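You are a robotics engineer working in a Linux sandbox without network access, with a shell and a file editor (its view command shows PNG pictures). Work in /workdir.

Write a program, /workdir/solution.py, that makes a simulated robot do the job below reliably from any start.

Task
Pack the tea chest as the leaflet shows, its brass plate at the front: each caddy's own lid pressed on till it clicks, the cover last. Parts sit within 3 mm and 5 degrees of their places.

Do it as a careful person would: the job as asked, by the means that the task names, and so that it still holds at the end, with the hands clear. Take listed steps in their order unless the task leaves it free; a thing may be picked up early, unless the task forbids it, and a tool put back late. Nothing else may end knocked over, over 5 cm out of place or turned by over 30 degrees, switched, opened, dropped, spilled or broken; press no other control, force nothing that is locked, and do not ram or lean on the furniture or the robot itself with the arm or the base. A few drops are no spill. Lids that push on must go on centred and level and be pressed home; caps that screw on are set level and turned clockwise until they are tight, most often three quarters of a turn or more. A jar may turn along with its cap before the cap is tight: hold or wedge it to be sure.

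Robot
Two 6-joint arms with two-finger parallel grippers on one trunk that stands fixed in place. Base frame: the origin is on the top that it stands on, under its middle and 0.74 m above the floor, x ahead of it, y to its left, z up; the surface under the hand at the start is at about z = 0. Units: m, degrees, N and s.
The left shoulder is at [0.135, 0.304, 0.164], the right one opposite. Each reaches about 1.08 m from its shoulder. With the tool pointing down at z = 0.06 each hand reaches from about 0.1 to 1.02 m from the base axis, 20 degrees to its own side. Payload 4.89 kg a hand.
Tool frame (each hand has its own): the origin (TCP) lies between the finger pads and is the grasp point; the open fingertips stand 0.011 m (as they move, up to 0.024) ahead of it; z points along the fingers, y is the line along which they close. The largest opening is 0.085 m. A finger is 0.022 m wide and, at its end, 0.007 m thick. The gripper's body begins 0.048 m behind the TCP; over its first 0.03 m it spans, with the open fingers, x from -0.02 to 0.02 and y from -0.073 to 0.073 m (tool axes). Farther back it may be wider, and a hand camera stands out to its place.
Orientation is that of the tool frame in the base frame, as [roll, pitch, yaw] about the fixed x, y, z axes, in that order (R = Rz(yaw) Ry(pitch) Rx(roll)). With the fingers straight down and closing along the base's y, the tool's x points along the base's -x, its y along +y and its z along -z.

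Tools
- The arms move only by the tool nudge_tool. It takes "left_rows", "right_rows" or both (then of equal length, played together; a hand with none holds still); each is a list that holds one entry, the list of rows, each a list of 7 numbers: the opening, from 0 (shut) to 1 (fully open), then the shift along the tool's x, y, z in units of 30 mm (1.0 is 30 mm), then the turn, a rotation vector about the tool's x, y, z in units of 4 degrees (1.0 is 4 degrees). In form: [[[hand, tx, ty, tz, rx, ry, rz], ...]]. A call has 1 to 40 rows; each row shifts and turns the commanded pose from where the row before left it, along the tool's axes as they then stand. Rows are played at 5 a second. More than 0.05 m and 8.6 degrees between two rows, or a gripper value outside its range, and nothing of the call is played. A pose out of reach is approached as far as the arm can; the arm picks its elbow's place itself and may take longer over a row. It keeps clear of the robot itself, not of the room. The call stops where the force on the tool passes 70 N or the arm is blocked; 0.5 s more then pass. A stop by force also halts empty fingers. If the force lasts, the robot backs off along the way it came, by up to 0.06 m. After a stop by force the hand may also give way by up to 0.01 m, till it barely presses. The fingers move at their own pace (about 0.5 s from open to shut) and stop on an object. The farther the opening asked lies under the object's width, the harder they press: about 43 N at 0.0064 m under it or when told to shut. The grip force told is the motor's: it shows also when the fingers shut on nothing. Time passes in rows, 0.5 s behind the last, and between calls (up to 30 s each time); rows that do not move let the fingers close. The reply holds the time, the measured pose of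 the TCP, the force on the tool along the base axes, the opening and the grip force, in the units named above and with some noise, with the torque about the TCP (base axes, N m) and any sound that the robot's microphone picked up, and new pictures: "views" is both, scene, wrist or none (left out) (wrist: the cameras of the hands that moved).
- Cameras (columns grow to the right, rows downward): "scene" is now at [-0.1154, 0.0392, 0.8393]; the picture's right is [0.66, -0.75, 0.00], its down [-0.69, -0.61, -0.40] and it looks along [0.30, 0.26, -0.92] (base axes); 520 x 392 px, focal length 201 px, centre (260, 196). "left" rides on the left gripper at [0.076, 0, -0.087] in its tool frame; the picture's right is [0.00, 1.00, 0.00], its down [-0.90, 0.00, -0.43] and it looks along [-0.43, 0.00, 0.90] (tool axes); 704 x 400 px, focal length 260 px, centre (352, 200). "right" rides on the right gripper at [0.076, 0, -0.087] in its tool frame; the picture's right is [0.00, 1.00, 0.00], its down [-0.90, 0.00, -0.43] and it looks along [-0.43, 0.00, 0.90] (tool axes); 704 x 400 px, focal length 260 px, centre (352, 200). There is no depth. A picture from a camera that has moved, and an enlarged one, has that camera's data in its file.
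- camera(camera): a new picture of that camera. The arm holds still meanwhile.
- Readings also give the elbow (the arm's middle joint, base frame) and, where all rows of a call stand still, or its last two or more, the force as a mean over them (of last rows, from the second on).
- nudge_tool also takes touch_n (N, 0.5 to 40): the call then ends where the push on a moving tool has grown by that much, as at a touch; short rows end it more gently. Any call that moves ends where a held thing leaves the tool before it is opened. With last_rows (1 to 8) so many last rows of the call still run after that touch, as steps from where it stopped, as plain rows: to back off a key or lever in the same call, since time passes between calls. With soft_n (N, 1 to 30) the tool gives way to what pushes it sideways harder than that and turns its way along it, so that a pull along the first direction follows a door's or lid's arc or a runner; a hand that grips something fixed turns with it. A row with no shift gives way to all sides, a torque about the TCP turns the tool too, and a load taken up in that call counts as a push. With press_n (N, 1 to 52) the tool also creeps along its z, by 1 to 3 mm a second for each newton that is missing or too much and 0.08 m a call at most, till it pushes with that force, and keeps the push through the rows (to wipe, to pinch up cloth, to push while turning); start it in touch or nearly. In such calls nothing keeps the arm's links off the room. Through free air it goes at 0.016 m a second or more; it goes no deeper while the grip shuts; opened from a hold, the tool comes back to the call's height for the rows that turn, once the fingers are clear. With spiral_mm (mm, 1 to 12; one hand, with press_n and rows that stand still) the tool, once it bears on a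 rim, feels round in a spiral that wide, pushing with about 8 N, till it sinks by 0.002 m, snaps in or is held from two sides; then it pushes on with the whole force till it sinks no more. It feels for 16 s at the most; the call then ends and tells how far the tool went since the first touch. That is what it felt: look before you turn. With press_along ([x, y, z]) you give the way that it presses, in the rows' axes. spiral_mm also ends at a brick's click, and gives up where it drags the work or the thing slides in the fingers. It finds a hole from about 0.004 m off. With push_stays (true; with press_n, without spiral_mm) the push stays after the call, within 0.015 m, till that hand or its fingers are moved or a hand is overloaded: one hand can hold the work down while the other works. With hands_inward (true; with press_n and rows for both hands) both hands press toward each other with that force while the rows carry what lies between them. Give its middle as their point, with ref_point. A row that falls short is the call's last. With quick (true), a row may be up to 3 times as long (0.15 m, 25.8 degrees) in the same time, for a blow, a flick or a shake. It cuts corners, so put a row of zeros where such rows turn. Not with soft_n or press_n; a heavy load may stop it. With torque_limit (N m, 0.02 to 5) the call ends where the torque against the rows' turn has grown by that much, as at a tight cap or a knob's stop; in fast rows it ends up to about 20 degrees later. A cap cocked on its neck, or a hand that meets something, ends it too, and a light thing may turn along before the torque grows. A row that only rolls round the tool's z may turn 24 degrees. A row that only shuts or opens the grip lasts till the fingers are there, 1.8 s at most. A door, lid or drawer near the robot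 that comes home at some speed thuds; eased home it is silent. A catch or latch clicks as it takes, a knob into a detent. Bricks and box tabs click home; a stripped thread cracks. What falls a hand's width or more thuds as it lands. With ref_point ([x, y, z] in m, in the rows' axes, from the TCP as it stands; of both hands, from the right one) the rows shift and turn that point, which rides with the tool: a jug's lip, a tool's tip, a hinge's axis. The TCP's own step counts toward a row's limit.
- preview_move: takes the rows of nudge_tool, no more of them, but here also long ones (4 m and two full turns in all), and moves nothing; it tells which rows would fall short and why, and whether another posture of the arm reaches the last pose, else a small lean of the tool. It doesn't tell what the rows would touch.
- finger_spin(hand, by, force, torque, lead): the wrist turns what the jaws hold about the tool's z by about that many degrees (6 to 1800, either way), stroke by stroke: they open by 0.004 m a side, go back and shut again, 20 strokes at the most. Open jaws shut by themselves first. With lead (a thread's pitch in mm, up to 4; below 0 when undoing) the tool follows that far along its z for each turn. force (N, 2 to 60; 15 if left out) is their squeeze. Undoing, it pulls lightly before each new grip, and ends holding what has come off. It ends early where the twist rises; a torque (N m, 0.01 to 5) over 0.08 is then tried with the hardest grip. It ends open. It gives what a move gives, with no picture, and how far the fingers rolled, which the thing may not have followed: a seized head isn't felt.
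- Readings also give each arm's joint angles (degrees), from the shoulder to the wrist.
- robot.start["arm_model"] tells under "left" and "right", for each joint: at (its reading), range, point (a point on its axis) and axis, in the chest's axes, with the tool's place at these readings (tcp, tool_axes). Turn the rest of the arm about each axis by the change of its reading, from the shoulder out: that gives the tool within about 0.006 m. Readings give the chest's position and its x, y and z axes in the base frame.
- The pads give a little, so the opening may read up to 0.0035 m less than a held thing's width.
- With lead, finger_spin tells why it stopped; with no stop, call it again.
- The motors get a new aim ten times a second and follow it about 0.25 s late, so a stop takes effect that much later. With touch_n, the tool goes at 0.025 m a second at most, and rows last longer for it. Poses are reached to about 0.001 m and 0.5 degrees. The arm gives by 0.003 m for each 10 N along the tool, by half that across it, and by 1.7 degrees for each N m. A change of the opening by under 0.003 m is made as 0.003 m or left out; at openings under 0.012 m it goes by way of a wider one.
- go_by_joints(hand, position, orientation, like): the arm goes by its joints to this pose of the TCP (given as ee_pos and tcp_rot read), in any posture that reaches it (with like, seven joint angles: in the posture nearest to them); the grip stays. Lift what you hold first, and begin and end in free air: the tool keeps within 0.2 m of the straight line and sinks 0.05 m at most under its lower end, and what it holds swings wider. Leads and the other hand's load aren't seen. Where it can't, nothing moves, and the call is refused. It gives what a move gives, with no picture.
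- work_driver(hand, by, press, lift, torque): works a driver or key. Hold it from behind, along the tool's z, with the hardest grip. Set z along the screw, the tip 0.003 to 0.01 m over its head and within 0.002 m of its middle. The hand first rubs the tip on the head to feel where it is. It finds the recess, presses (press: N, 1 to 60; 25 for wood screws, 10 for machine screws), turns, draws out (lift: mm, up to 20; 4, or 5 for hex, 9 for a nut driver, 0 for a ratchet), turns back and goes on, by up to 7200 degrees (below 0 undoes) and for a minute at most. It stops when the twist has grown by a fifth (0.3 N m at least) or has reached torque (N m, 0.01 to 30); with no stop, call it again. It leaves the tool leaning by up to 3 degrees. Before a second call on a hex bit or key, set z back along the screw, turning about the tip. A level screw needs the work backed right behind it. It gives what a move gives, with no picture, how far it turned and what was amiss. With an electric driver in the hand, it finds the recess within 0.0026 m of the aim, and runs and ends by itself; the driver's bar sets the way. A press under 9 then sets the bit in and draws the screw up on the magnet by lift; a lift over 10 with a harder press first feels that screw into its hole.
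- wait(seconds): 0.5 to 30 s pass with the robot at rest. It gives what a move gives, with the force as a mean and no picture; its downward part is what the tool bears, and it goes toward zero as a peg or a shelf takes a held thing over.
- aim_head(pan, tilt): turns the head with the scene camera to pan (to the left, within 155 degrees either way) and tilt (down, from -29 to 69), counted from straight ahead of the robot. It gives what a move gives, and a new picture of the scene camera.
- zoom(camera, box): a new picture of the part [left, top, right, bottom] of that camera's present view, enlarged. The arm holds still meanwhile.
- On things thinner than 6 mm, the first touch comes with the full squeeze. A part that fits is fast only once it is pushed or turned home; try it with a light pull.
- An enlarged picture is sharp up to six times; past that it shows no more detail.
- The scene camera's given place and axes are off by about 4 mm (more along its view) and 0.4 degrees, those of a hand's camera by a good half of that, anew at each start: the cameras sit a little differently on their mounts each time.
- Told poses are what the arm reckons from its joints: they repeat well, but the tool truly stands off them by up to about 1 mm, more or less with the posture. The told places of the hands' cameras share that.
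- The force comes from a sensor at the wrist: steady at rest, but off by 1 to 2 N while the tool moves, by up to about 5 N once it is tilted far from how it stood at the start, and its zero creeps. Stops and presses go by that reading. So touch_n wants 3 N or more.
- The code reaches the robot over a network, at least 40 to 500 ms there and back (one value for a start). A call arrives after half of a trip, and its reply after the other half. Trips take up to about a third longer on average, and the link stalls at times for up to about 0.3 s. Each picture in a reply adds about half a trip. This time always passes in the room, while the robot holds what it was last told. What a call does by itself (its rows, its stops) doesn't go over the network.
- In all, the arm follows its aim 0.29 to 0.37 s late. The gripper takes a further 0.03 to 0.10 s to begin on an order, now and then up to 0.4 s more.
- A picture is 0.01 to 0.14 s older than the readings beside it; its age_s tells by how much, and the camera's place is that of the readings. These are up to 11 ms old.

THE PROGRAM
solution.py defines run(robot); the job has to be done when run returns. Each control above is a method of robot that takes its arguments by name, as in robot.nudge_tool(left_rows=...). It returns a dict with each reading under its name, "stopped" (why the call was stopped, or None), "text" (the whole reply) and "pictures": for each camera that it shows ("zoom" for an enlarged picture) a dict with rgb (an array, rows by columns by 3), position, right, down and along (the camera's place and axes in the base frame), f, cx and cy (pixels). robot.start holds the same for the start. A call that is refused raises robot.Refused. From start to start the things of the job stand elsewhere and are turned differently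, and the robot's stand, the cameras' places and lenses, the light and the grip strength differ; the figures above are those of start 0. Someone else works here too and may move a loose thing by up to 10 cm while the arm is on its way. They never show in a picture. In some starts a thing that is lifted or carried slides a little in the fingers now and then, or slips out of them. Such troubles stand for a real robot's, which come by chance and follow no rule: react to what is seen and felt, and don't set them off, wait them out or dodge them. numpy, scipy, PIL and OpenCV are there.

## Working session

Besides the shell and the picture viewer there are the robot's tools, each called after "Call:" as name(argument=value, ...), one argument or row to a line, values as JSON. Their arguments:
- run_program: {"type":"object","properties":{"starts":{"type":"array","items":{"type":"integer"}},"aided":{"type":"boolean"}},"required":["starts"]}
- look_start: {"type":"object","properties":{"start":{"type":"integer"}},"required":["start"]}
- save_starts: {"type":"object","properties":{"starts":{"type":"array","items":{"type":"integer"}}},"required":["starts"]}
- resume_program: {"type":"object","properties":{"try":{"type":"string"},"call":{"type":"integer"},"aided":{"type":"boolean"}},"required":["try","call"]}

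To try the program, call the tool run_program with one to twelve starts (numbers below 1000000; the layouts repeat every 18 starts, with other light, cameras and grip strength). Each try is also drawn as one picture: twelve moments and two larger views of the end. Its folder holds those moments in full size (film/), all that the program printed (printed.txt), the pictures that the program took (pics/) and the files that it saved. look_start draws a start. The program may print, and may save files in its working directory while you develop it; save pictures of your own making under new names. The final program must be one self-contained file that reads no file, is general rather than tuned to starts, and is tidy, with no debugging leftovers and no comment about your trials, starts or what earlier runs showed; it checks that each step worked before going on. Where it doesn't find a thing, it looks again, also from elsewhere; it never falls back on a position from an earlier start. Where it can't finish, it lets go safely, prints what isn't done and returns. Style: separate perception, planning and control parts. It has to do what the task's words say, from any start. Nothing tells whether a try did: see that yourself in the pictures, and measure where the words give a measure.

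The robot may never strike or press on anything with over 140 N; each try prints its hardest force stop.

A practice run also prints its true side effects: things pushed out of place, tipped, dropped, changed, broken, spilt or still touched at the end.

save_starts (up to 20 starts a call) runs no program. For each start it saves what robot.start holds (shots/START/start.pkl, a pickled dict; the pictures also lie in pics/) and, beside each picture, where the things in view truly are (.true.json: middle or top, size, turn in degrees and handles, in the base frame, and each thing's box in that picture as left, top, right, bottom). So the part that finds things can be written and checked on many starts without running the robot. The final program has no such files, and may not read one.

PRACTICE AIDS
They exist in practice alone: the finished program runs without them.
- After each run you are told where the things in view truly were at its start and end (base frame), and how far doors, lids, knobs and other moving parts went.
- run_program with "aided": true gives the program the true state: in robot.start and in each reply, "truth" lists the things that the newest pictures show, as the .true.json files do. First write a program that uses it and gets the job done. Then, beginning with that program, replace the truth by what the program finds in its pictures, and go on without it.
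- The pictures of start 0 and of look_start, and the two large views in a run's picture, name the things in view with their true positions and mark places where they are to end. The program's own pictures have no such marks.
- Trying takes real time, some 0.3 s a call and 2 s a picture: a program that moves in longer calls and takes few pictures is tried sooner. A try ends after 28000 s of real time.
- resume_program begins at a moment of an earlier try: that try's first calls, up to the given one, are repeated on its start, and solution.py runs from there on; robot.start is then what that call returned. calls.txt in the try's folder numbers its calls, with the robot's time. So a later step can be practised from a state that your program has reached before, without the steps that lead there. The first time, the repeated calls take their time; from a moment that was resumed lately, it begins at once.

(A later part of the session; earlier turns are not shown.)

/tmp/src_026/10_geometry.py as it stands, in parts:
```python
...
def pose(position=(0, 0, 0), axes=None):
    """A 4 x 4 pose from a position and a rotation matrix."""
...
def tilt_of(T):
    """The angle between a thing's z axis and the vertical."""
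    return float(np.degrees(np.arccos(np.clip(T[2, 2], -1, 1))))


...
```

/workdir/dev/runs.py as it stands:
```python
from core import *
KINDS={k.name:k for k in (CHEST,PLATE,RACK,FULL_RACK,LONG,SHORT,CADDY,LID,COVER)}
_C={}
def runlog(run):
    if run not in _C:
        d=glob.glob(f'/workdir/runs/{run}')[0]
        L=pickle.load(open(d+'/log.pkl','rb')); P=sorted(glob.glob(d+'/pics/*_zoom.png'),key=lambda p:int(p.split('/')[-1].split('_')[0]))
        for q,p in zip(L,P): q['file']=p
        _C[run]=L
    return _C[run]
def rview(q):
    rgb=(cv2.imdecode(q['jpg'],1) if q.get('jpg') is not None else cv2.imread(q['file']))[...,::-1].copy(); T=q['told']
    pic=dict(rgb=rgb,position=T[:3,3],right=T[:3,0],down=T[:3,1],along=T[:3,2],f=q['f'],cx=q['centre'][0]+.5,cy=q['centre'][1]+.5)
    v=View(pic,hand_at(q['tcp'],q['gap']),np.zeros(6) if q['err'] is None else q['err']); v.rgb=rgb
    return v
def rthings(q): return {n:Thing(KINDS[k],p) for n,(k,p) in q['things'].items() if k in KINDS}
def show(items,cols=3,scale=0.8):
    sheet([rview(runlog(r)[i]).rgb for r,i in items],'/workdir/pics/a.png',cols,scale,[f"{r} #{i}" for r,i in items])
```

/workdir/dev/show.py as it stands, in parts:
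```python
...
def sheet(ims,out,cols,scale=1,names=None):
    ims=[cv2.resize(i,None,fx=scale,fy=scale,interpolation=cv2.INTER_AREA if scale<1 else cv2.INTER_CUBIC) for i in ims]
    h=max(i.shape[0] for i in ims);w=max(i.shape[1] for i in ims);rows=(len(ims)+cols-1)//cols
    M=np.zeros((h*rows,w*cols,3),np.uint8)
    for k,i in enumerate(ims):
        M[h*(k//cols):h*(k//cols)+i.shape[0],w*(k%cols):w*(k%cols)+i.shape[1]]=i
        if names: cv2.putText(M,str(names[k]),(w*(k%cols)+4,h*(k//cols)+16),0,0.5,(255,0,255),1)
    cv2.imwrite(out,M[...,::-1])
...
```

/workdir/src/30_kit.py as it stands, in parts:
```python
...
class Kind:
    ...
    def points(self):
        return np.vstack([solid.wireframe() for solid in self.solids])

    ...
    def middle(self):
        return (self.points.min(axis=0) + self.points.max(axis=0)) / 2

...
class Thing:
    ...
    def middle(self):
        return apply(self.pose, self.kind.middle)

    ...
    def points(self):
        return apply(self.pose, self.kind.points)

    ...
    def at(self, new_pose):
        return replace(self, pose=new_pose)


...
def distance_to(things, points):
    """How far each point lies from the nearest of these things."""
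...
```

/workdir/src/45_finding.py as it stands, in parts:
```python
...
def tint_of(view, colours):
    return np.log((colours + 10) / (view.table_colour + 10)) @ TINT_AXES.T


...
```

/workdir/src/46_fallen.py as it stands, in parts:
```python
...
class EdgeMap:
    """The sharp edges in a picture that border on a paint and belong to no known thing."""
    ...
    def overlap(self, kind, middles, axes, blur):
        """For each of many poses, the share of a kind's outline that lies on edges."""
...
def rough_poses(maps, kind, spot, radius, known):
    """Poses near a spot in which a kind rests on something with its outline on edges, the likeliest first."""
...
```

View /workdir/pics/a.png

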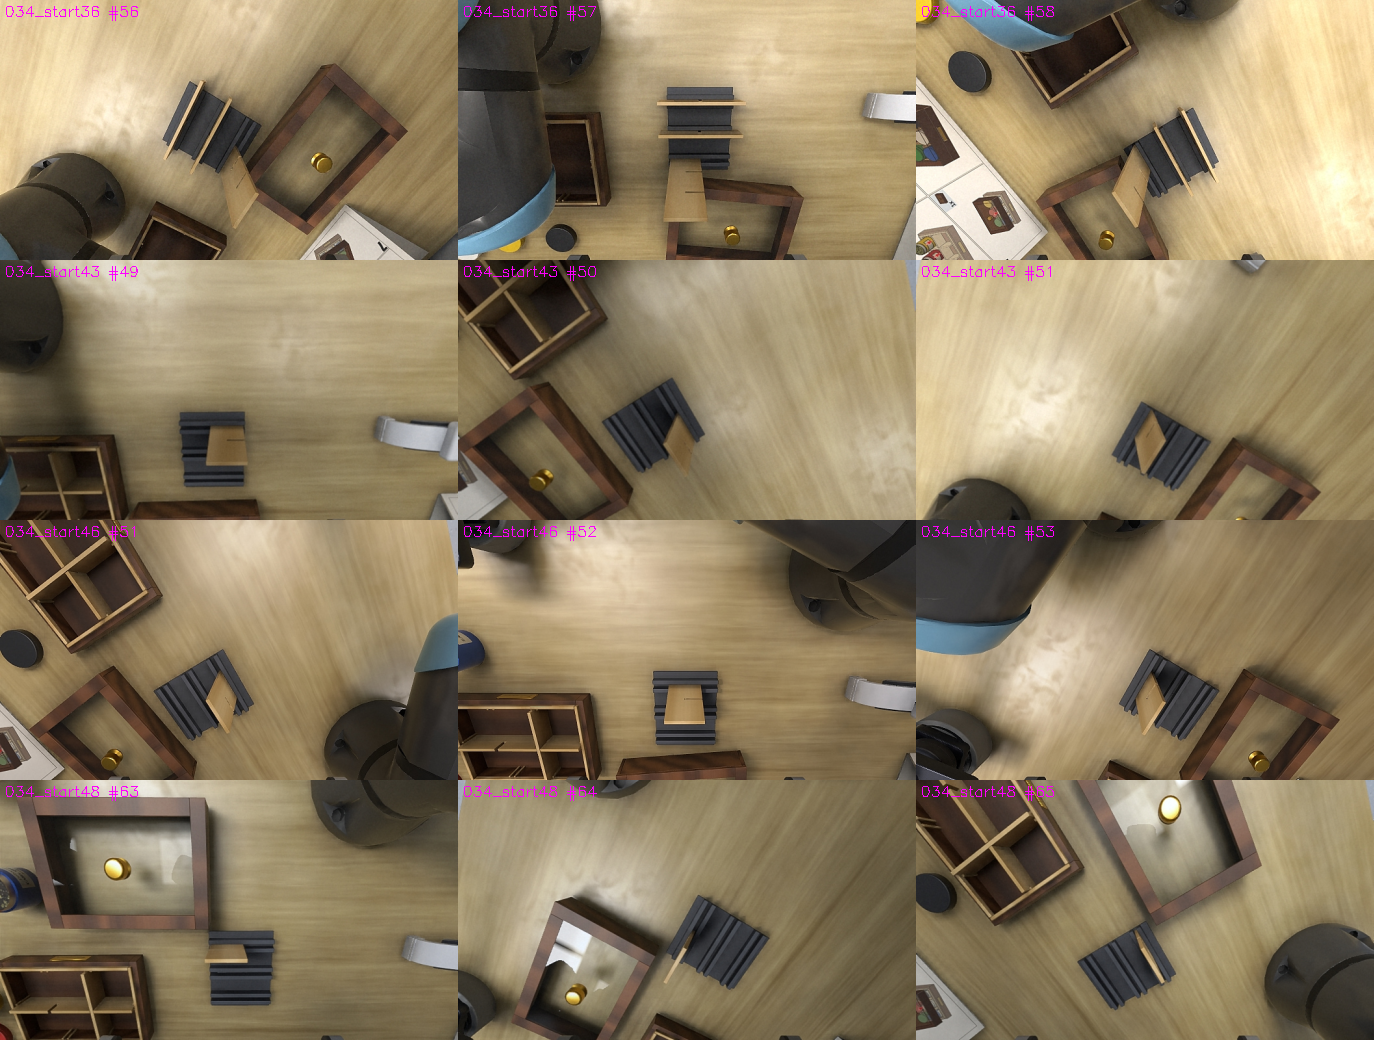

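```bash
cd /workdir/dev && cat > t_any.py <<'E'
"""Replay recorded find_anyhow calls; python3 t_any.py 'list expr of case numbers' [v]"""
from runs import *
import sys,os
def cases(runs):
    out=[]
    for run in runs:
        for i,q in enumerate(runlog(run)):
            if 'anyhow' in q and q.get('jpg') is not None: out.append((run,i))
    return out
def setup(run,i):
    L=runlog(run); n,k,p,paint,rad,known,res=L[i]['anyhow']
    return [rview(q) for q in L[i-n+1:i+1]],Thing(KINDS[k],p),paint,rad,[Thing(KINDS[a],b) for a,b in known],res
def truths(run,i):
    """true middles of things of the lost kind that no known thing accounts for"""
    L=runlog(run); n,k,p,paint,rad,known,res=L[i]['anyhow']
    key={'caddy':'tea caddy','lid':'caddy lid'}.get(k,k); T=[]
    for q in L[i-n+1:i+1]:
        for t in q['truth'] or []:
            c=np.array(t['centre'])
            if key in t['name'] and all(norm(c-x[0])>.004 for x in T) and all(a!=k or norm(Thing(KINDS[a],b).middle-c)>.008 for a,b in known): T.append((c,t['tilt']))
    return T
def judge(r,T):
    if r is None: return 'none'
    for c,t in T:
        if norm(r.middle-c)<.0045: return 'ok' if abs(tilt_of(r.pose)-t)<9 else 'FLIP' if abs(180-tilt_of(r.pose)-t)<9 else 'TILT'
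    return 'near' if any(norm(r.middle-c)<.015 for c,t in T) else 'FALSE'
if __name__=='__main__':
    C=cases(sorted(os.path.basename(d) for d in glob.glob('/workdir/runs/03[34]_*')))
    from collections import Counter
    S=Counter()
    for n,(run,i) in enumerate(C):
        nn,k,p,paint,rad,known,res=runlog(run)[i]['anyhow']; T=truths(run,i); lost=Thing(KINDS[k],p)
        d=min([norm(c[:2]-lost.middle[:2]) for c,t in T],default=9)
        S[rad,k[:5],'in' if d<rad else 'out',judge(res is not None and lost.at(res) or None,T)]+=1
    print(len(C)); [print(k,v) for k,v in sorted(S.items())]
E
python3 t_any.py | cut -c1-200
```

```text
323
(0.05, 'caddy', 'in', 'ok') 1
(0.05, 'cover', 'in', 'ok') 1
(0.05, 'lid', 'in', 'ok') 1
(0.05, 'long ', 'in', 'FALSE') 1
(0.05, 'long ', 'in', 'near') 1
(0.05, 'long ', 'in', 'ok') 29
(0.05, 'long ', 'out', 'FALSE') 9
(0.05, 'long ', 'out', 'none') 8
(0.05, 'short', 'in', 'FLIP') 1
(0.05, 'short', 'in', 'near') 1
(0.05, 'short', 'in', 'ok') 55
(0.05, 'short', 'out', 'FALSE') 22
(0.05, 'short', 'out', 'none') 15
(0.2, 'caddy', 'in', 'ok') 1
(0.2, 'cover', 'in', 'ok') 1
(0.2, 'lid', 'in', 'ok') 1
(0.2, 'long ', 'in', 'FALSE') 1
(0.2, 'long ', 'in', 'near') 3
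(0.2, 'long ', 'in', 'none') 4
(0.2, 'long ', 'in', 'ok') 28
(0.2, 'long ', 'out', 'FALSE') 16
(0.2, 'long ', 'out', 'none') 10
(0.2, 'rack', 'out', 'FALSE') 1
(0.2, 'short', 'in', 'FALSE') 12
(0.2, 'short', 'in', 'FLIP') 3
(0.2, 'short', 'in', 'TILT') 1
(0.2, 'short', 'in', 'near') 8
(0.2, 'short', 'in', 'none') 7
(0.2, 'short', 'in', 'ok') 45
(0.2, 'short', 'out', 'FALSE') 26
(0.2, 'short', 'out', 'none') 10
```

```bash
cd /workdir/dev && cat > /tmp/t4.py <<'E'
import sys; sys.path.insert(0,'/workdir/dev')
from t_any import *
for run,i in (('034_start36',58),('034_start43',51),('034_start46',53),('034_start48',65)):
    views,lost,paint,rad,known,res=setup(run,i); T=truths(run,i); print(run,T)
    maps=[EdgeMap(v,paint,known) for v in views]
    G=[lost,*islice(rough_poses(maps,lost.kind,lost.middle,rad,known),12)]
    for g in G:
        if norm(g.middle-T[0][0])<.02:
            for f in (fit_freely,fit_level):
                t=f(views,g,known)
                if t: print('  ',G.index(g),f.__name__,(t.middle-T[0][0])*1000,f"s{t.support:.2f} ov",np.array([e.overlap(t.kind,t.middle[None],t.pose[None,:3,:3],1.7)[0] for e in maps]),'dist',round(distance_to(known,t.points).min()*1000,1),'z',round(t.points[:,2].min()*1000,1))
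E
python3 /tmp/t4.py | cut -c1-200
```

```text
034_start36 [(array([0.25, 0.6 , 0.09]), 90)]
   0 fit_freely [-6.2  -0.48 -2.62] s0.38 ov [0.04 0.13 0.02] dist -2.7 z 0.6
   0 fit_level [-5.41 -0.22 -3.02] s0.36 ov [0.04 0.13 0.02] dist -1.4 z 0.5
034_start43 [(array([0.21, 0.69, 0.06]), 90)]
   0 fit_freely [-1.16 -1.96 -7.34] s0.70 ov [0.15 0.02 0.16] dist -1.9 z -3.9
   0 fit_level [-2.11 -1.94  0.45] s0.39 ov [0.1  0.02 0.08] dist -2.5 z 4.0
034_start46 [(array([0.21, 0.22, 0.06]), 90)]
   0 fit_freely [-0.66  1.81 -6.33] s0.85 ov [0.23 0.23 0.27] dist -1.2 z -2.8
   0 fit_level [-0.09  1.86 -1.65] s0.47 ov [0.12 0.23 0.15] dist -1.9 z 1.9
034_start48 [(array([0.25, 0.25, 0.06]), 90)]
   0 fit_freely [2.71 0.32 3.08] s0.53 ov [0.08 0.1  0.16] dist -1.0 z 6.1
   0 fit_level [ 0.97 -0.15 -0.43] s0.38 ov [0.08 0.06 0.05] dist -2.1 z 3.1
```

```bash
cd /workdir/dev && cat > /tmp/t5.py <<'E'
import sys; sys.path.insert(0,'/workdir/dev')
from t_any import *
ims=[];names=[]
for run,i in (('034_start36',56),('034_start43',50),('034_start46',53),('034_start48',63),('034_start24',81),('034_start49',44),('034_start44',69),('034_start41',20)):
    v=rview(runlog(run)[i]); t=tint_of(v,cv2.GaussianBlur(v.image,(0,0),1))
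    a=np.clip(128+t[...,0]*700,0,255).astype('u1'); b=np.clip(128-t[...,1]*400,0,255).astype('u1')
    ims+=[v.rgb,np.dstack([a]*3),np.dstack([b]*3)]
sheet(ims,'/workdir/pics/a.png',6,0.42)
E
python3 /tmp/t5.py | cut -c1-200
```

```text
(no output)
```

View /workdir/pics/a.png

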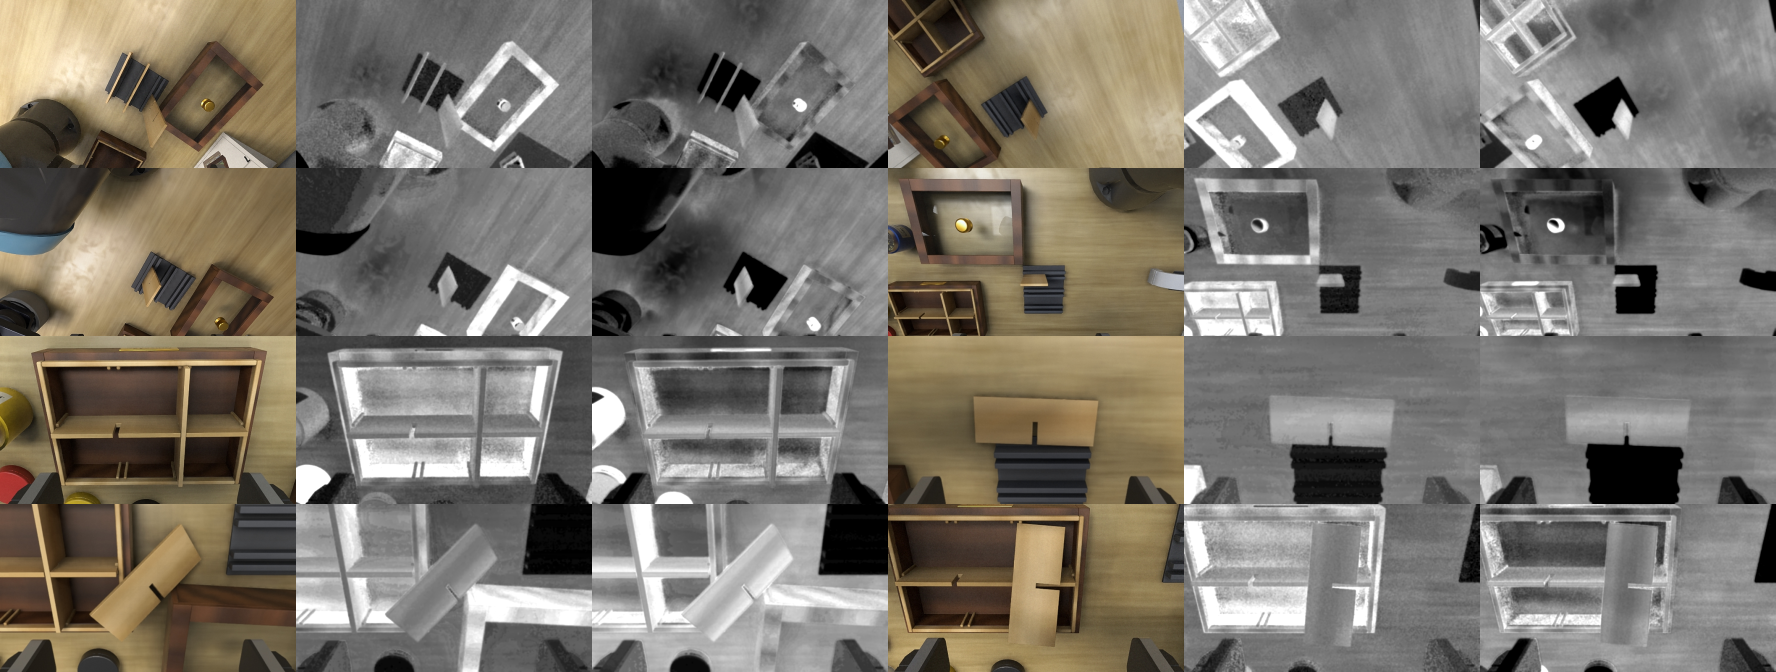

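```bash
cd /workdir; wc -l src/*.py; cat src/00_header.py src/10_geometry.py src/20_shapes.py src/30_kit.py
```

```text
    21 src/00_header.py
    72 src/10_geometry.py
   105 src/20_shapes.py
   137 src/30_kit.py
   222 src/40_perception.py
   269 src/45_finding.py
   227 src/46_fallen.py
   389 src/50_planning.py
   254 src/60_control.py
   594 src/70_job.py
  2290 total
"""Pack the tea chest as its leaflet shows: dividers, caddies, lids, cover.

The parts of this file: geometry, shapes, the kit, perception, planning, control, the job.
Lengths are in metres, angles in degrees and forces in newtons. A pose is a 4 x 4 matrix in
the base frame. A thing's own origin is the middle of its foot, and its front faces its own -x.
"""
from dataclasses import dataclass, field, replace
from functools import cached_property, lru_cache
from itertools import combinations, islice, product

import cv2
import numpy as np
from numpy.linalg import inv, norm
from scipy.fft import fft2, ifft2
from scipy.ndimage import (distance_transform_edt, gaussian_filter, maximum_filter, maximum_filter1d,
                           uniform_filter1d)
from scipy.optimize import least_squares, linear_sum_assignment
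from scipy.spatial.transform import Rotation

MM = 0.001
FINGERS_DOWN = np.diag([-1.0, 1.0, -1.0])


# ---------------------------------------------------------------- geometry

def turn(axis, degrees):
    """Rotation matrix about 'x', 'y' or 'z'."""
    return Rotation.from_euler(axis, degrees, degrees=True).as_matrix()


def pose(position=(0, 0, 0), axes=None):
    """A 4 x 4 pose from a position and a rotation matrix."""
    T = np.eye(4)
    T[:3, 3] = position
    if axes is not None:
        T[:3, :3] = axes
    return T


def upright(x, y, z=0.0, yaw=0.0):
    """The pose of a thing that stands level."""
    return pose((x, y, z), turn("z", yaw))


def hand_pose(position, yaw, pitch=0.0):
    """Fingers down, turned by yaw (0: camera toward the robot), leaning about the closing line."""
    return pose(position, turn("z", yaw) @ FINGERS_DOWN @ turn("y", pitch))


def shifted(T, dx=0.0, dy=0.0, dz=0.0):
    """The pose moved along the base axes."""
    return pose(T[:3, 3] + (dx, dy, dz), T[:3, :3])


def at_height(T, z):
    return shifted(T, dz=z - T[2, 3])


def apply(T, points):
    return np.asarray(points, float) @ T[:3, :3].T + T[:3, 3]


def twist(v):
    """The pose for a shift (m) and a rotation vector (rad), given as six numbers."""
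    return pose(v[:3], Rotation.from_rotvec(v[3:]).as_matrix())


def rotation_vector(axes):
    return Rotation.from_matrix(axes).as_rotvec()


def wrap(degrees, period=360.0):
    return (degrees + period / 2) % period - period / 2


def yaw_of(T):
    """The turn of a thing or a hand about the vertical, read off its y axis."""
    return float(np.degrees(np.arctan2(-T[0, 1], T[1, 1])))


def tilt_of(T):
    """The angle between a thing's z axis and the vertical."""
    return float(np.degrees(np.arccos(np.clip(T[2, 2], -1, 1))))


def apart(A, B):
    """Level distance between two poses."""
    return float(np.linalg.norm(A[:2, 3] - B[:2, 3]))


def unit(v):
    v = np.asarray(v, float)
    return v / np.maximum(np.linalg.norm(v, axis=-1, keepdims=True), 1e-12)


# ---------------------------------------------------------------- shapes

class Block:
    """A box in a thing's own axes, given in mm.

    shade tells whether it looks lighter (1) or darker (-1) than what lies behind it, 0 if that
    varies, and None if its outline is not to be looked for.
    """

    def __init__(self, x, y, z, shade=None):
        self.low, self.high = np.sort(np.array([x, y, z], float), axis=1).T * MM
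        self.shade = shade

    def corners(self):
        return np.array(list(product(*zip(self.low, self.high))))

    def wireframe(self):
        """Points along the edges."""
        return np.vstack([np.linspace(a, b, 2 + int(norm(a - b) / (6 * MM)))
                          for a, b in combinations(self.corners(), 2) if np.count_nonzero(a - b) == 1])

    def distance(self, points):
        beyond = np.maximum(self.low - points, points - self.high)
        return norm(np.maximum(beyond, 0), axis=-1) + np.minimum(beyond.max(axis=-1), 0)

    def hides(self, eye, points):
        rays = points - eye + 1e-12
        a, b = (self.low + SKIN - eye) / rays, (self.high - SKIN - eye) / rays
        enter, leave = np.minimum(a, b).max(axis=1), np.maximum(a, b).min(axis=1)
        return (enter < leave) & (enter < 1) & (leave > 0)

    def outline(self, eye):
        """Points on the silhouette, its direction there, and the direction toward the inside."""
        ends, faces = (self.low, self.high), (eye < self.low, eye > self.high)
        for along, i, j in product(range(3), (0, 1), (0, 1)):
            a, b = (along + 1) % 3, (along + 2) % 3
            if faces[i][a] == faces[j][b]:
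                continue
            length = self.high[along] - self.low[along]
            count = max(2, round(length / EDGE_STEP))
            points, direction, inward = np.zeros((3, count, 3))
            points[:, along] = self.low[along] + length * (np.arange(count) + 0.5) / count
            points[:, a], points[:, b] = ends[i][a], ends[j][b]
            direction[:, along] = 1
            inward[:, a], inward[:, b] = 1 - 2 * i, 1 - 2 * j
            yield points, direction, inward


class Drum:
    """A cylinder round a thing's own z axis, given in mm."""

    def __init__(self, radius, z, shade=None):
        self.radius, self.bottom, self.top = radius * MM, z[0] * MM, z[1] * MM
        self.shade = shade

    def corners(self):
        return np.vstack([ring(self.radius, z, 12) for z in (self.bottom, self.top)])

    def wireframe(self):
        return self.corners()

    def distance(self, points):
        beyond = np.stack([norm(points[..., :2], axis=-1) - self.radius,
                           np.maximum(self.bottom - points[..., 2], points[..., 2] - self.top)], -1)
        return norm(np.maximum(beyond, 0), axis=-1) + np.minimum(beyond.max(axis=-1), 0)

    def hides(self, eye, points):
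        rays = points - eye + 1e-12
        a, b = [(z - eye[2]) / rays[:, 2] for z in (self.bottom + SKIN, self.top - SKIN)]
        enter, leave = np.maximum(np.minimum(a, b), 0), np.minimum(np.maximum(a, b), 1)
        nearest = np.clip(-(rays[:, :2] @ eye[:2]) / (rays[:, :2] ** 2).sum(axis=1), enter, leave)
        passing = norm(eye[:2] + nearest[:, None] * rays[:, :2], axis=1)
        return (enter < leave) & (passing < self.radius - SKIN)

    def outline(self, eye):
        """Points on the rims and flanks in sight, their direction, and the way toward the inside."""
        outward = ring(1.0, 0.0, 2 * round(np.pi * self.radius / EDGE_STEP))
        near_side = outward @ eye > self.radius
        for z, open_to_eye in ((self.top, eye[2] > self.top), (self.bottom, eye[2] < self.bottom)):
            shown = outward[near_side | open_to_eye]
            yield shown * self.radius + (0, 0, z), np.cross((0, 0, 1), shown), -shown
        if norm(eye[:2]) > self.radius:
            heights = np.arange(self.bottom + EDGE_STEP / 2, self.top, EDGE_STEP)
            for side in (-1, 1):
                angle = np.arctan2(eye[1], eye[0]) + side * np.arccos(self.radius / norm(eye[:2]))
                flank = np.tile((np.cos(angle), np.sin(angle), 0), (len(heights), 1))
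                up = np.tile((0.0, 0.0, 1.0), (len(heights), 1))
                yield flank * self.radius + up * heights[:, None], up, -flank


SKIN = 0.3 * MM         # a solid does not hide what lies this near its surface
EDGE_STEP = 2.5 * MM    # between the points of an outline


def ring(radius, z, count):
    angles = np.arange(count) * 2 * np.pi / count
    return np.column_stack([radius * np.cos(angles), radius * np.sin(angles), np.full(count, z)])


def frame(inner, outer, z, shade=None):
    """The four bars of a rectangular frame, from its half sizes."""
    return ([Block((s * inner[0], s * outer[0]), (-outer[1], outer[1]), z, shade) for s in (-1, 1)]
            + [Block((-outer[0], outer[0]), (s * inner[1], s * outer[1]), z, shade) for s in (-1, 1)])


# ---------------------------------------------------------------- the kit and the hand

@dataclass(frozen=True, eq=False)
class Kind:
    """A sort of thing: the solids it is made of, and further shapes that only give outlines."""
    name: str
    solids: list
    marks: list = field(default_factory=list)

    @cached_property
    def points(self):
        return np.vstack([solid.wireframe() for solid in self.solids])

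    @cached_property
    def middle(self):
        return (self.points.min(axis=0) + self.points.max(axis=0)) / 2

    @cached_property
    def radius(self):
        return norm(self.points - self.middle, axis=1).max()

    def outline(self, eye):
        """The outline that an eye sees: points, its direction there, the way inward, and its shade."""
        pieces = [(*piece, np.full(len(piece[0]), shape.shade))
                  for shape in self.solids + self.marks if shape.shade is not None
                  for piece in shape.outline(eye)]
        columns = [np.concatenate(column) for column in zip(*pieces)]
        hidden = np.any([solid.hides(eye, columns[0]) for solid in self.solids], axis=0)
        return [column[~hidden] for column in columns]


@dataclass(eq=False)
class Thing:
    kind: Kind
    pose: np.ndarray
    support: float = 0.0            # the share of its outline that a picture bore out
    misfits: np.ndarray = None      # how badly each paint has explained its looks so far

    @property
    def place(self):
        return self.pose[:3, 3]

    @property
    def middle(self):
        return apply(self.pose, self.kind.middle)

    @property
    def points(self):
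        return apply(self.pose, self.kind.points)

    @property
    def lies_level(self):
        return np.abs(self.pose[2, :3]).max() > 0.99999

    @property
    def stands(self):
        return self.pose[2, 2] > 0.99999

    def at(self, new_pose):
        return replace(self, pose=new_pose)


def stood(kind, axes):
    """The pose of a thing that is turned so and rests on the level of the origin, its middle right above it."""
    return pose((*-(axes @ kind.middle)[:2], -(kind.points @ axes[2]).min()), axes)


def distance_to(things, points):
    """How far each point lies from the nearest of these things."""
    least = np.full(len(points), np.inf)
    for thing in things:
        own = apply(inv(thing.pose), points)
        least = np.min([least, *(solid.distance(own) for solid in thing.kind.solids)], axis=0)
    return least


def room(mover, obstacles, enough=0.02):
    """The least distance between a thing and the obstacles, counted up to what is enough."""
    least, points = enough, mover.points
    for obstacle in obstacles:
        near = points[norm(points - obstacle.middle, axis=1) < obstacle.kind.radius + least]
        if len(near):
            least = min(least, distance_to([obstacle], near).min())
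    return least


CHEST = Kind("chest",
             frame((56, 85), (66, 95), (0, 34)) + frame((56.2, 85.2), (59.8, 88.8), (34, 42), 1)
             + [Block((-66, 66), (-95, 95), (0, 8))],
             [Block((-66, 66), (-95, 95), (0, 34), -1)])
PLATE = Kind("brass plate", [Block((-67, -66), (-24, 24), (10, 24))])       # in the chest's axes
RACK = Kind("rack",
            [Block((-58, 58), (-45, 45), (0, 4), -1)]
            + [Block((x - 3, x + 3), (-45, 45), (4, 18)) for x in (-45.5, -34.5, -5.5, 5.5, 34.5, 45.5)])
LONG = Kind("long divider", [Block((-2, 2), (-84.5, 84.5), (0, 44), 0)],
            [Block((-2, 2), (y - 2.3, y + 2.3), (44, 44), 0) for y in (-29, 29)])
SHORT = Kind("short divider", [Block((-2, 2), (-55.5, 55.5), (0, 44), 0)])
RACK_SLOTS = (-0.04, 0.0, 0.04)
FULL_RACK = Kind("rack with dividers",
                 RACK.solids + [Block((x / MM - 2, x / MM + 2), (-55.5, 55.5), (4, 48), 0) for x in RACK_SLOTS])
CADDY = Kind("caddy", [Drum(24, (0.5, 50), 0), Drum(21.5, (50, 60))],
             [Drum(21.5, (50, 50), 0), Drum(20.8, (60, 60), 0)])
LID = Kind("lid", [Drum(24, (0, 14.5), 0)])
COVER = Kind("cover",
             frame((61, 90), (66, 95), (0, 51)) + frame((50, 79), (66, 95), (47, 51))
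             + [Drum(10.6, (60, 72.5), 0)],
             [Block((-66, 66), (-95, 95), (0, 51), -1)] + frame((50, 79), (66, 95), (51, 51), 0))
ROUND, DIVIDERS = (CADDY, LID), (LONG, SHORT)


def fingertip_reach(gap):
    """How far the fingertips stand ahead of the TCP at an opening."""
    return np.sqrt(0.057 ** 2 - (gap / 2 - 0.005) ** 2) - 0.033


@lru_cache
def hand_kind(gap):
    """The gripper and its camera in the tool's axes, at an opening."""
    inner, tip = gap / 2 / MM, fingertip_reach(gap) / MM
    solids = [Block((-38, 38), (-45, 45), (-150, -60)), Block((-20, 20), (-45, 45), (-78, -48)),
              Block((38, 100), (-25, 25), (-125, -97))]
    for s in (-1, 1):
        solids += [Block((-11, 11), (s * inner, s * (inner + 7.5)), (tip - 38, tip)),
                   Block((-7.5, 7.5), (s * inner, s * (inner + 13.5)), (tip - 38, tip - 4)),
                   Block((-14, 14), (s * inner, s * (inner + 30)), (tip - 58, tip - 38)),
                   Block((-20, 20), (s * min(inner, 20), s * 73), (-78, tip - 58))]
    return Kind("hand", solids)


def hand_at(tool_pose, gap):
    return Thing(hand_kind(round(float(gap), 3)), tool_pose)


# An arm's foot and the shoulder that swings round it, which lies along the own x axis.
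SHOULDER = Kind("shoulder", [Drum(76, (0, 232)), Block((0, 205), (-62, 62), (100, 228))])
```

```bash
cd /workdir; cat src/40_perception.py
```

```text
# ---------------------------------------------------------------- perception: pictures

class View:
    """One picture and the camera that took it."""

    def __init__(self, picture, hand, mount_error):
        axes = np.column_stack([picture["right"], picture["down"], picture["along"]])
        self.told_pose = pose(picture["position"], Rotation.from_matrix(axes).as_matrix())
        self.pose = self.told_pose @ twist(mount_error)
        self.hand = hand
        self.f = picture["f"]
        self.centre = np.array([picture["cx"], picture["cy"]]) - 0.5
        self.size = np.array(picture["rgb"].shape[1::-1])
        self.image = cv2.GaussianBlur(picture["rgb"].astype(np.float32), (0, 0), 0.8)
        self.contrast = contrast_of(self.image)
        self.table_colour = np.median(self.image[::4, ::4], axis=(0, 1))

    @property
    def eye(self):
        return self.pose[:3, 3]

    def project(self, points, camera=None):
        seen = apply(inv(self.pose if camera is None else camera), points)
        return seen[..., :2] / np.maximum(seen[..., 2:], 1e-3) * self.f + self.centre

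    def holds(self, pixels):
        return ((pixels > 2) & (pixels < self.size - 3)).all(axis=-1)

    def frames(self, points):
        return self.holds(self.project(points))

    def shows(self, points, things=()):
        """Which points lie in the picture with neither the hand nor these things before them."""
        shown = self.frames(points)
        for thing in (self.hand, *things):
            into_own = inv(thing.pose)
            eye, own = apply(into_own, self.eye), apply(into_own, points)
            for solid in thing.kind.solids:
                shown &= ~solid.hides(eye, own)
        return shown

    def colours(self, points):
        return sample(self.image, self.project(points))


def sample(image, pixels):
    """The image at these pixels, which may be a list or a grid."""
    grid = pixels.reshape(-1, pixels.shape[-2], 2).astype(np.float32)
    values = cv2.remap(image, grid, None, cv2.INTER_LINEAR, borderMode=cv2.BORDER_REPLICATE)
    return values.reshape(*pixels.shape[:-1], -1)


def distance_from(marked):
    """How many pixels each pixel lies from the nearest marked one."""
    return cv2.distanceTransform(np.uint8(~marked), cv2.DIST_L2, 3).clip(0, 99)


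def contrast_of(image):
    """Each colour's slope along the columns and along the rows, relative to its brightness."""
    brightness = cv2.GaussianBlur(image, (0, 0), 4) + 20
    return [cv2.Sobel(image, cv2.CV_32F, dx, 1 - dx, scale=1 / 8) / brightness for dx in (1, 0)]


# ---------------------------------------------------------------- perception: fitting outlines

FAINT_EDGE = 0.012      # contrast per pixel of an edge that counts by half


class Outline:
    """A thing's visible outline, and the picture's edges within some reach across it."""

    def __init__(self, view, thing, others, reach):
        self.view = view
        points, directions, inward, shade = thing.kind.outline(apply(inv(thing.pose), view.eye))
        shown = view.shows(apply(thing.pose, points), others)
        self.points, shade = points[shown], shade[shown]
        if not shown.any():
            return

        def image_step(steps):
            return view.project(apply(thing.pose, self.points + MM * steps[shown])) - self.pixels

        self.pixels = view.project(apply(thing.pose, self.points))
        along = unit(image_step(directions))
        self.normals = along[:, ::-1] * (1, -1)
        self.normals *= np.where((self.normals * image_step(inward)).sum(axis=1) < 0, -1, 1)[:, None]
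        self.pixel_size = norm(apply(thing.pose, self.points) - view.eye, axis=1) / view.f
        self.half = int(np.clip(reach / self.pixel_size.min() + 2, 3, 60))

        spots = self.pixels[:, None] + np.arange(-self.half, self.half + 1)[:, None] * self.normals[:, None]
        slopes = np.mean([[sample(slope, spots + aside * along[:, None]) for slope in view.contrast]
                          for aside in (-1.5, 0, 1.5)], axis=0)
        across, lengthwise = [np.einsum("inkc,ni->nkc", slopes, way) for way in (self.normals, along)]
        self.strength = np.where(shade[:, None] == 0, norm(across, axis=-1) / np.sqrt(3),
                                 shade[:, None] * across.mean(axis=-1))
        clean = np.maximum(self.strength - 1.5 * norm(lengthwise, axis=-1) / np.sqrt(3), 0)
        crest = self.strength >= maximum_filter1d(self.strength, 3, axis=1)
        self.edges = crest * clean ** 2 / (clean ** 2 + FAINT_EDGE ** 2)
        self.edges[:, [0, -1]] = 0

    def offsets(self, thing_pose, camera=None):
        """How far each point moves across the outline, in pixels, with the thing at another pose."""
        moved = self.view.project(apply(thing_pose, self.points), camera)
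        return ((moved - self.pixels) * self.normals).sum(axis=1)

    def nearest_edges(self):
        """For each point the offset of its likeliest edge, and how much that edge counts."""
        steps = np.arange(-self.half, self.half + 1)
        liking = self.edges * np.sqrt(np.abs(self.strength)) * np.exp(-(steps / self.half) ** 2)
        rows, best = np.arange(len(self.points)), np.clip(liking.argmax(axis=1), 1, 2 * self.half - 1)
        before, peak, after = [self.strength[rows, best + k] for k in (-1, 0, 1)]
        between = np.clip((after - before) / (2 * np.maximum(2 * peak - before - after, 1e-6)), -1, 1)
        return steps[best] + between, self.edges[rows, best]


def looseness(x=0, y=0, z=0, roll=0, pitch=0, yaw=0):
    """How far a pose may be off, in mm and degrees, along and about its own axes."""
    return np.r_[np.array([x, y, z]) * MM, np.radians([roll, pitch, yaw])]


def damped(misses):
    """Misses in pixels, scaled so that the large ones of stray edges count little."""
    return 0.7 * np.sign(misses) * np.sqrt(np.log1p((misses / 0.7) ** 2))


def fit(views, thing, loose, others=(), pivot=None):
    """The thing moved so that its outline lies on the pictures' edges, or None if out of sight.

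    It moves along and about the axes of the pivot (its own, if none is given).
    """
    pivot = thing.pose if pivot is None else pivot
    in_pivot, free = inv(pivot) @ thing.pose, np.flatnonzero(loose)

    def moved(amounts):
        return pivot @ twist(np.eye(6)[:, free] @ amounts * loose) @ in_pivot

    def outlines_at(amounts, reach):
        outlines = [Outline(view, thing.at(moved(amounts)), others, reach) for view in views]
        return [outline for outline in outlines if len(outline.points) >= 12]

    def offsets_at(amounts):
        return np.concatenate([outline.offsets(moved(amounts)) for outline in outlines])

    extent = max(norm(apply(in_pivot, solid.corners()), axis=1).max() for solid in thing.kind.solids)
    outlines = outlines_at(np.zeros(len(free)), 2.5 * np.hypot(loose[:3].max(), extent * loose[3:].max()))
    if not outlines:
        return None
    amounts = best_overlay(outlines, np.column_stack([offsets_at(step / 10) * 10 for step in np.eye(len(free))]))
    for reach in (1.0 * MM, 0.5 * MM):
        outlines = outlines_at(amounts, reach)
        if not outlines:
            return None
        offsets, weights = np.hstack([outline.nearest_edges() for outline in outlines])
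        amounts = least_squares(lambda a: np.r_[damped(weights * (offsets_at(a) - offsets)), 0.5 * a], amounts).x
    leeway = 0.8 + 0.4 * MM / np.concatenate([outline.pixel_size for outline in outlines])
    agreeing = weights * (np.abs(offsets_at(amounts) - offsets) < leeway)
    return replace(thing, pose=moved(amounts), support=float(agreeing.mean()))


def best_of(fitted):
    """The best supported of some fitted things, or None."""
    return max(filter(None, fitted), key=lambda thing: thing.support, default=None)


def edge_on(eye, thing):
    """Whether an eye sees next to nothing of a divider's face."""
    return thing.kind in DIVIDERS and abs(apply(inv(thing.pose), eye)[0]) < 0.035


def fit_held(view, thing, tool):
    """A held thing where it truly sits between the fingers, or None if it is not there.

    It is taken to have slid, or also swung, only if that explains the picture clearly better.
    A divider that is seen edge-on shows too little for that.
    """
    pads, spin = tool @ pose((0, 0, 0.012)), 1 if thing.kind is COVER else 0
    held, to_beat = None, 0.4
    for freedom in ((1.2, 0.8, 0, 0, 0), (2, 0.8, 2.5, 0, 0), (2, 0.8, 2.5, 0, 2.5), (4, 0.8, 4, 0, 7)):
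        fitted = fit([view], thing, looseness(*freedom, spin), pivot=pads)
        if fitted and fitted.support > to_beat:
            held, to_beat = fitted, 1 if edge_on(view.eye, thing) else fitted.support + 0.12
    return held


def best_overlay(outlines, leverage):
    """The amounts of each free move that put most of the outlines on edges, by narrowing trials."""
    half = max(outline.half for outline in outlines)
    edges = np.vstack([np.pad(outline.edges, ((0, 0), (half - outline.half,) * 2)) for outline in outlines])
    chance = np.random.default_rng(0)
    rows, best = np.arange(len(edges)), np.zeros(leverage.shape[1])
    typical = np.median(norm(leverage, axis=1))
    for width in (1.0, 0.5, 0.25, 0.12):
        slack = 2 * round(0.15 * width * typical) + 3
        reward = uniform_filter1d(maximum_filter1d(edges, slack, axis=1), 3, axis=1)
        trials = np.vstack([best, best + width * chance.standard_normal((250 * len(best), len(best)))])
        columns = np.clip(np.rint(trials @ leverage.T).astype(int) + half, 0, 2 * half)
        best = trials[np.argmax(reward[rows, columns].mean(axis=1) - 0.004 * (trials ** 2).sum(axis=1))]
    return best


def mount_error_from(views, chest, others):
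    """How a hand's camera sits off its told place, from pictures of the chest with the hand turned."""
    loose = np.r_[looseness(2, 2, 2, 0.3, 0.3, 0.3), looseness(10, 10, 0.01, 0.01, 0.01, 3)]
    guesses = [chest.at(shifted(chest.pose, dz=dz * MM)) for dz in range(-6, 10, 3)]
    fitted = [best_of(fit([view], guess, looseness(4, 4, 1.5, yaw=1.5), others) for guess in guesses) for view in views]
    outlines = [Outline(view, found, others, 0.7 * MM) for view, found in zip(views, fitted)
                if found and found.support > 0.7]
    if len(outlines) < 2:
        return None
    edges = [outline.nearest_edges() for outline in outlines]

    def misses(amounts):
        error, shift = np.split(amounts * loose, 2)
        return np.concatenate([2 * amounts] + [
            weights * (outline.offsets(chest.pose @ twist(shift), outline.view.told_pose @ twist(error))
                       - offsets) for outline, (offsets, weights) in zip(outlines, edges)])

    rough = least_squares(misses, np.zeros(12)).x
    error, shift = np.split(least_squares(misses, rough, loss="soft_l1", f_scale=0.7).x * loose, 2)
    return error, chest.at(chest.pose @ twist(shift))
```

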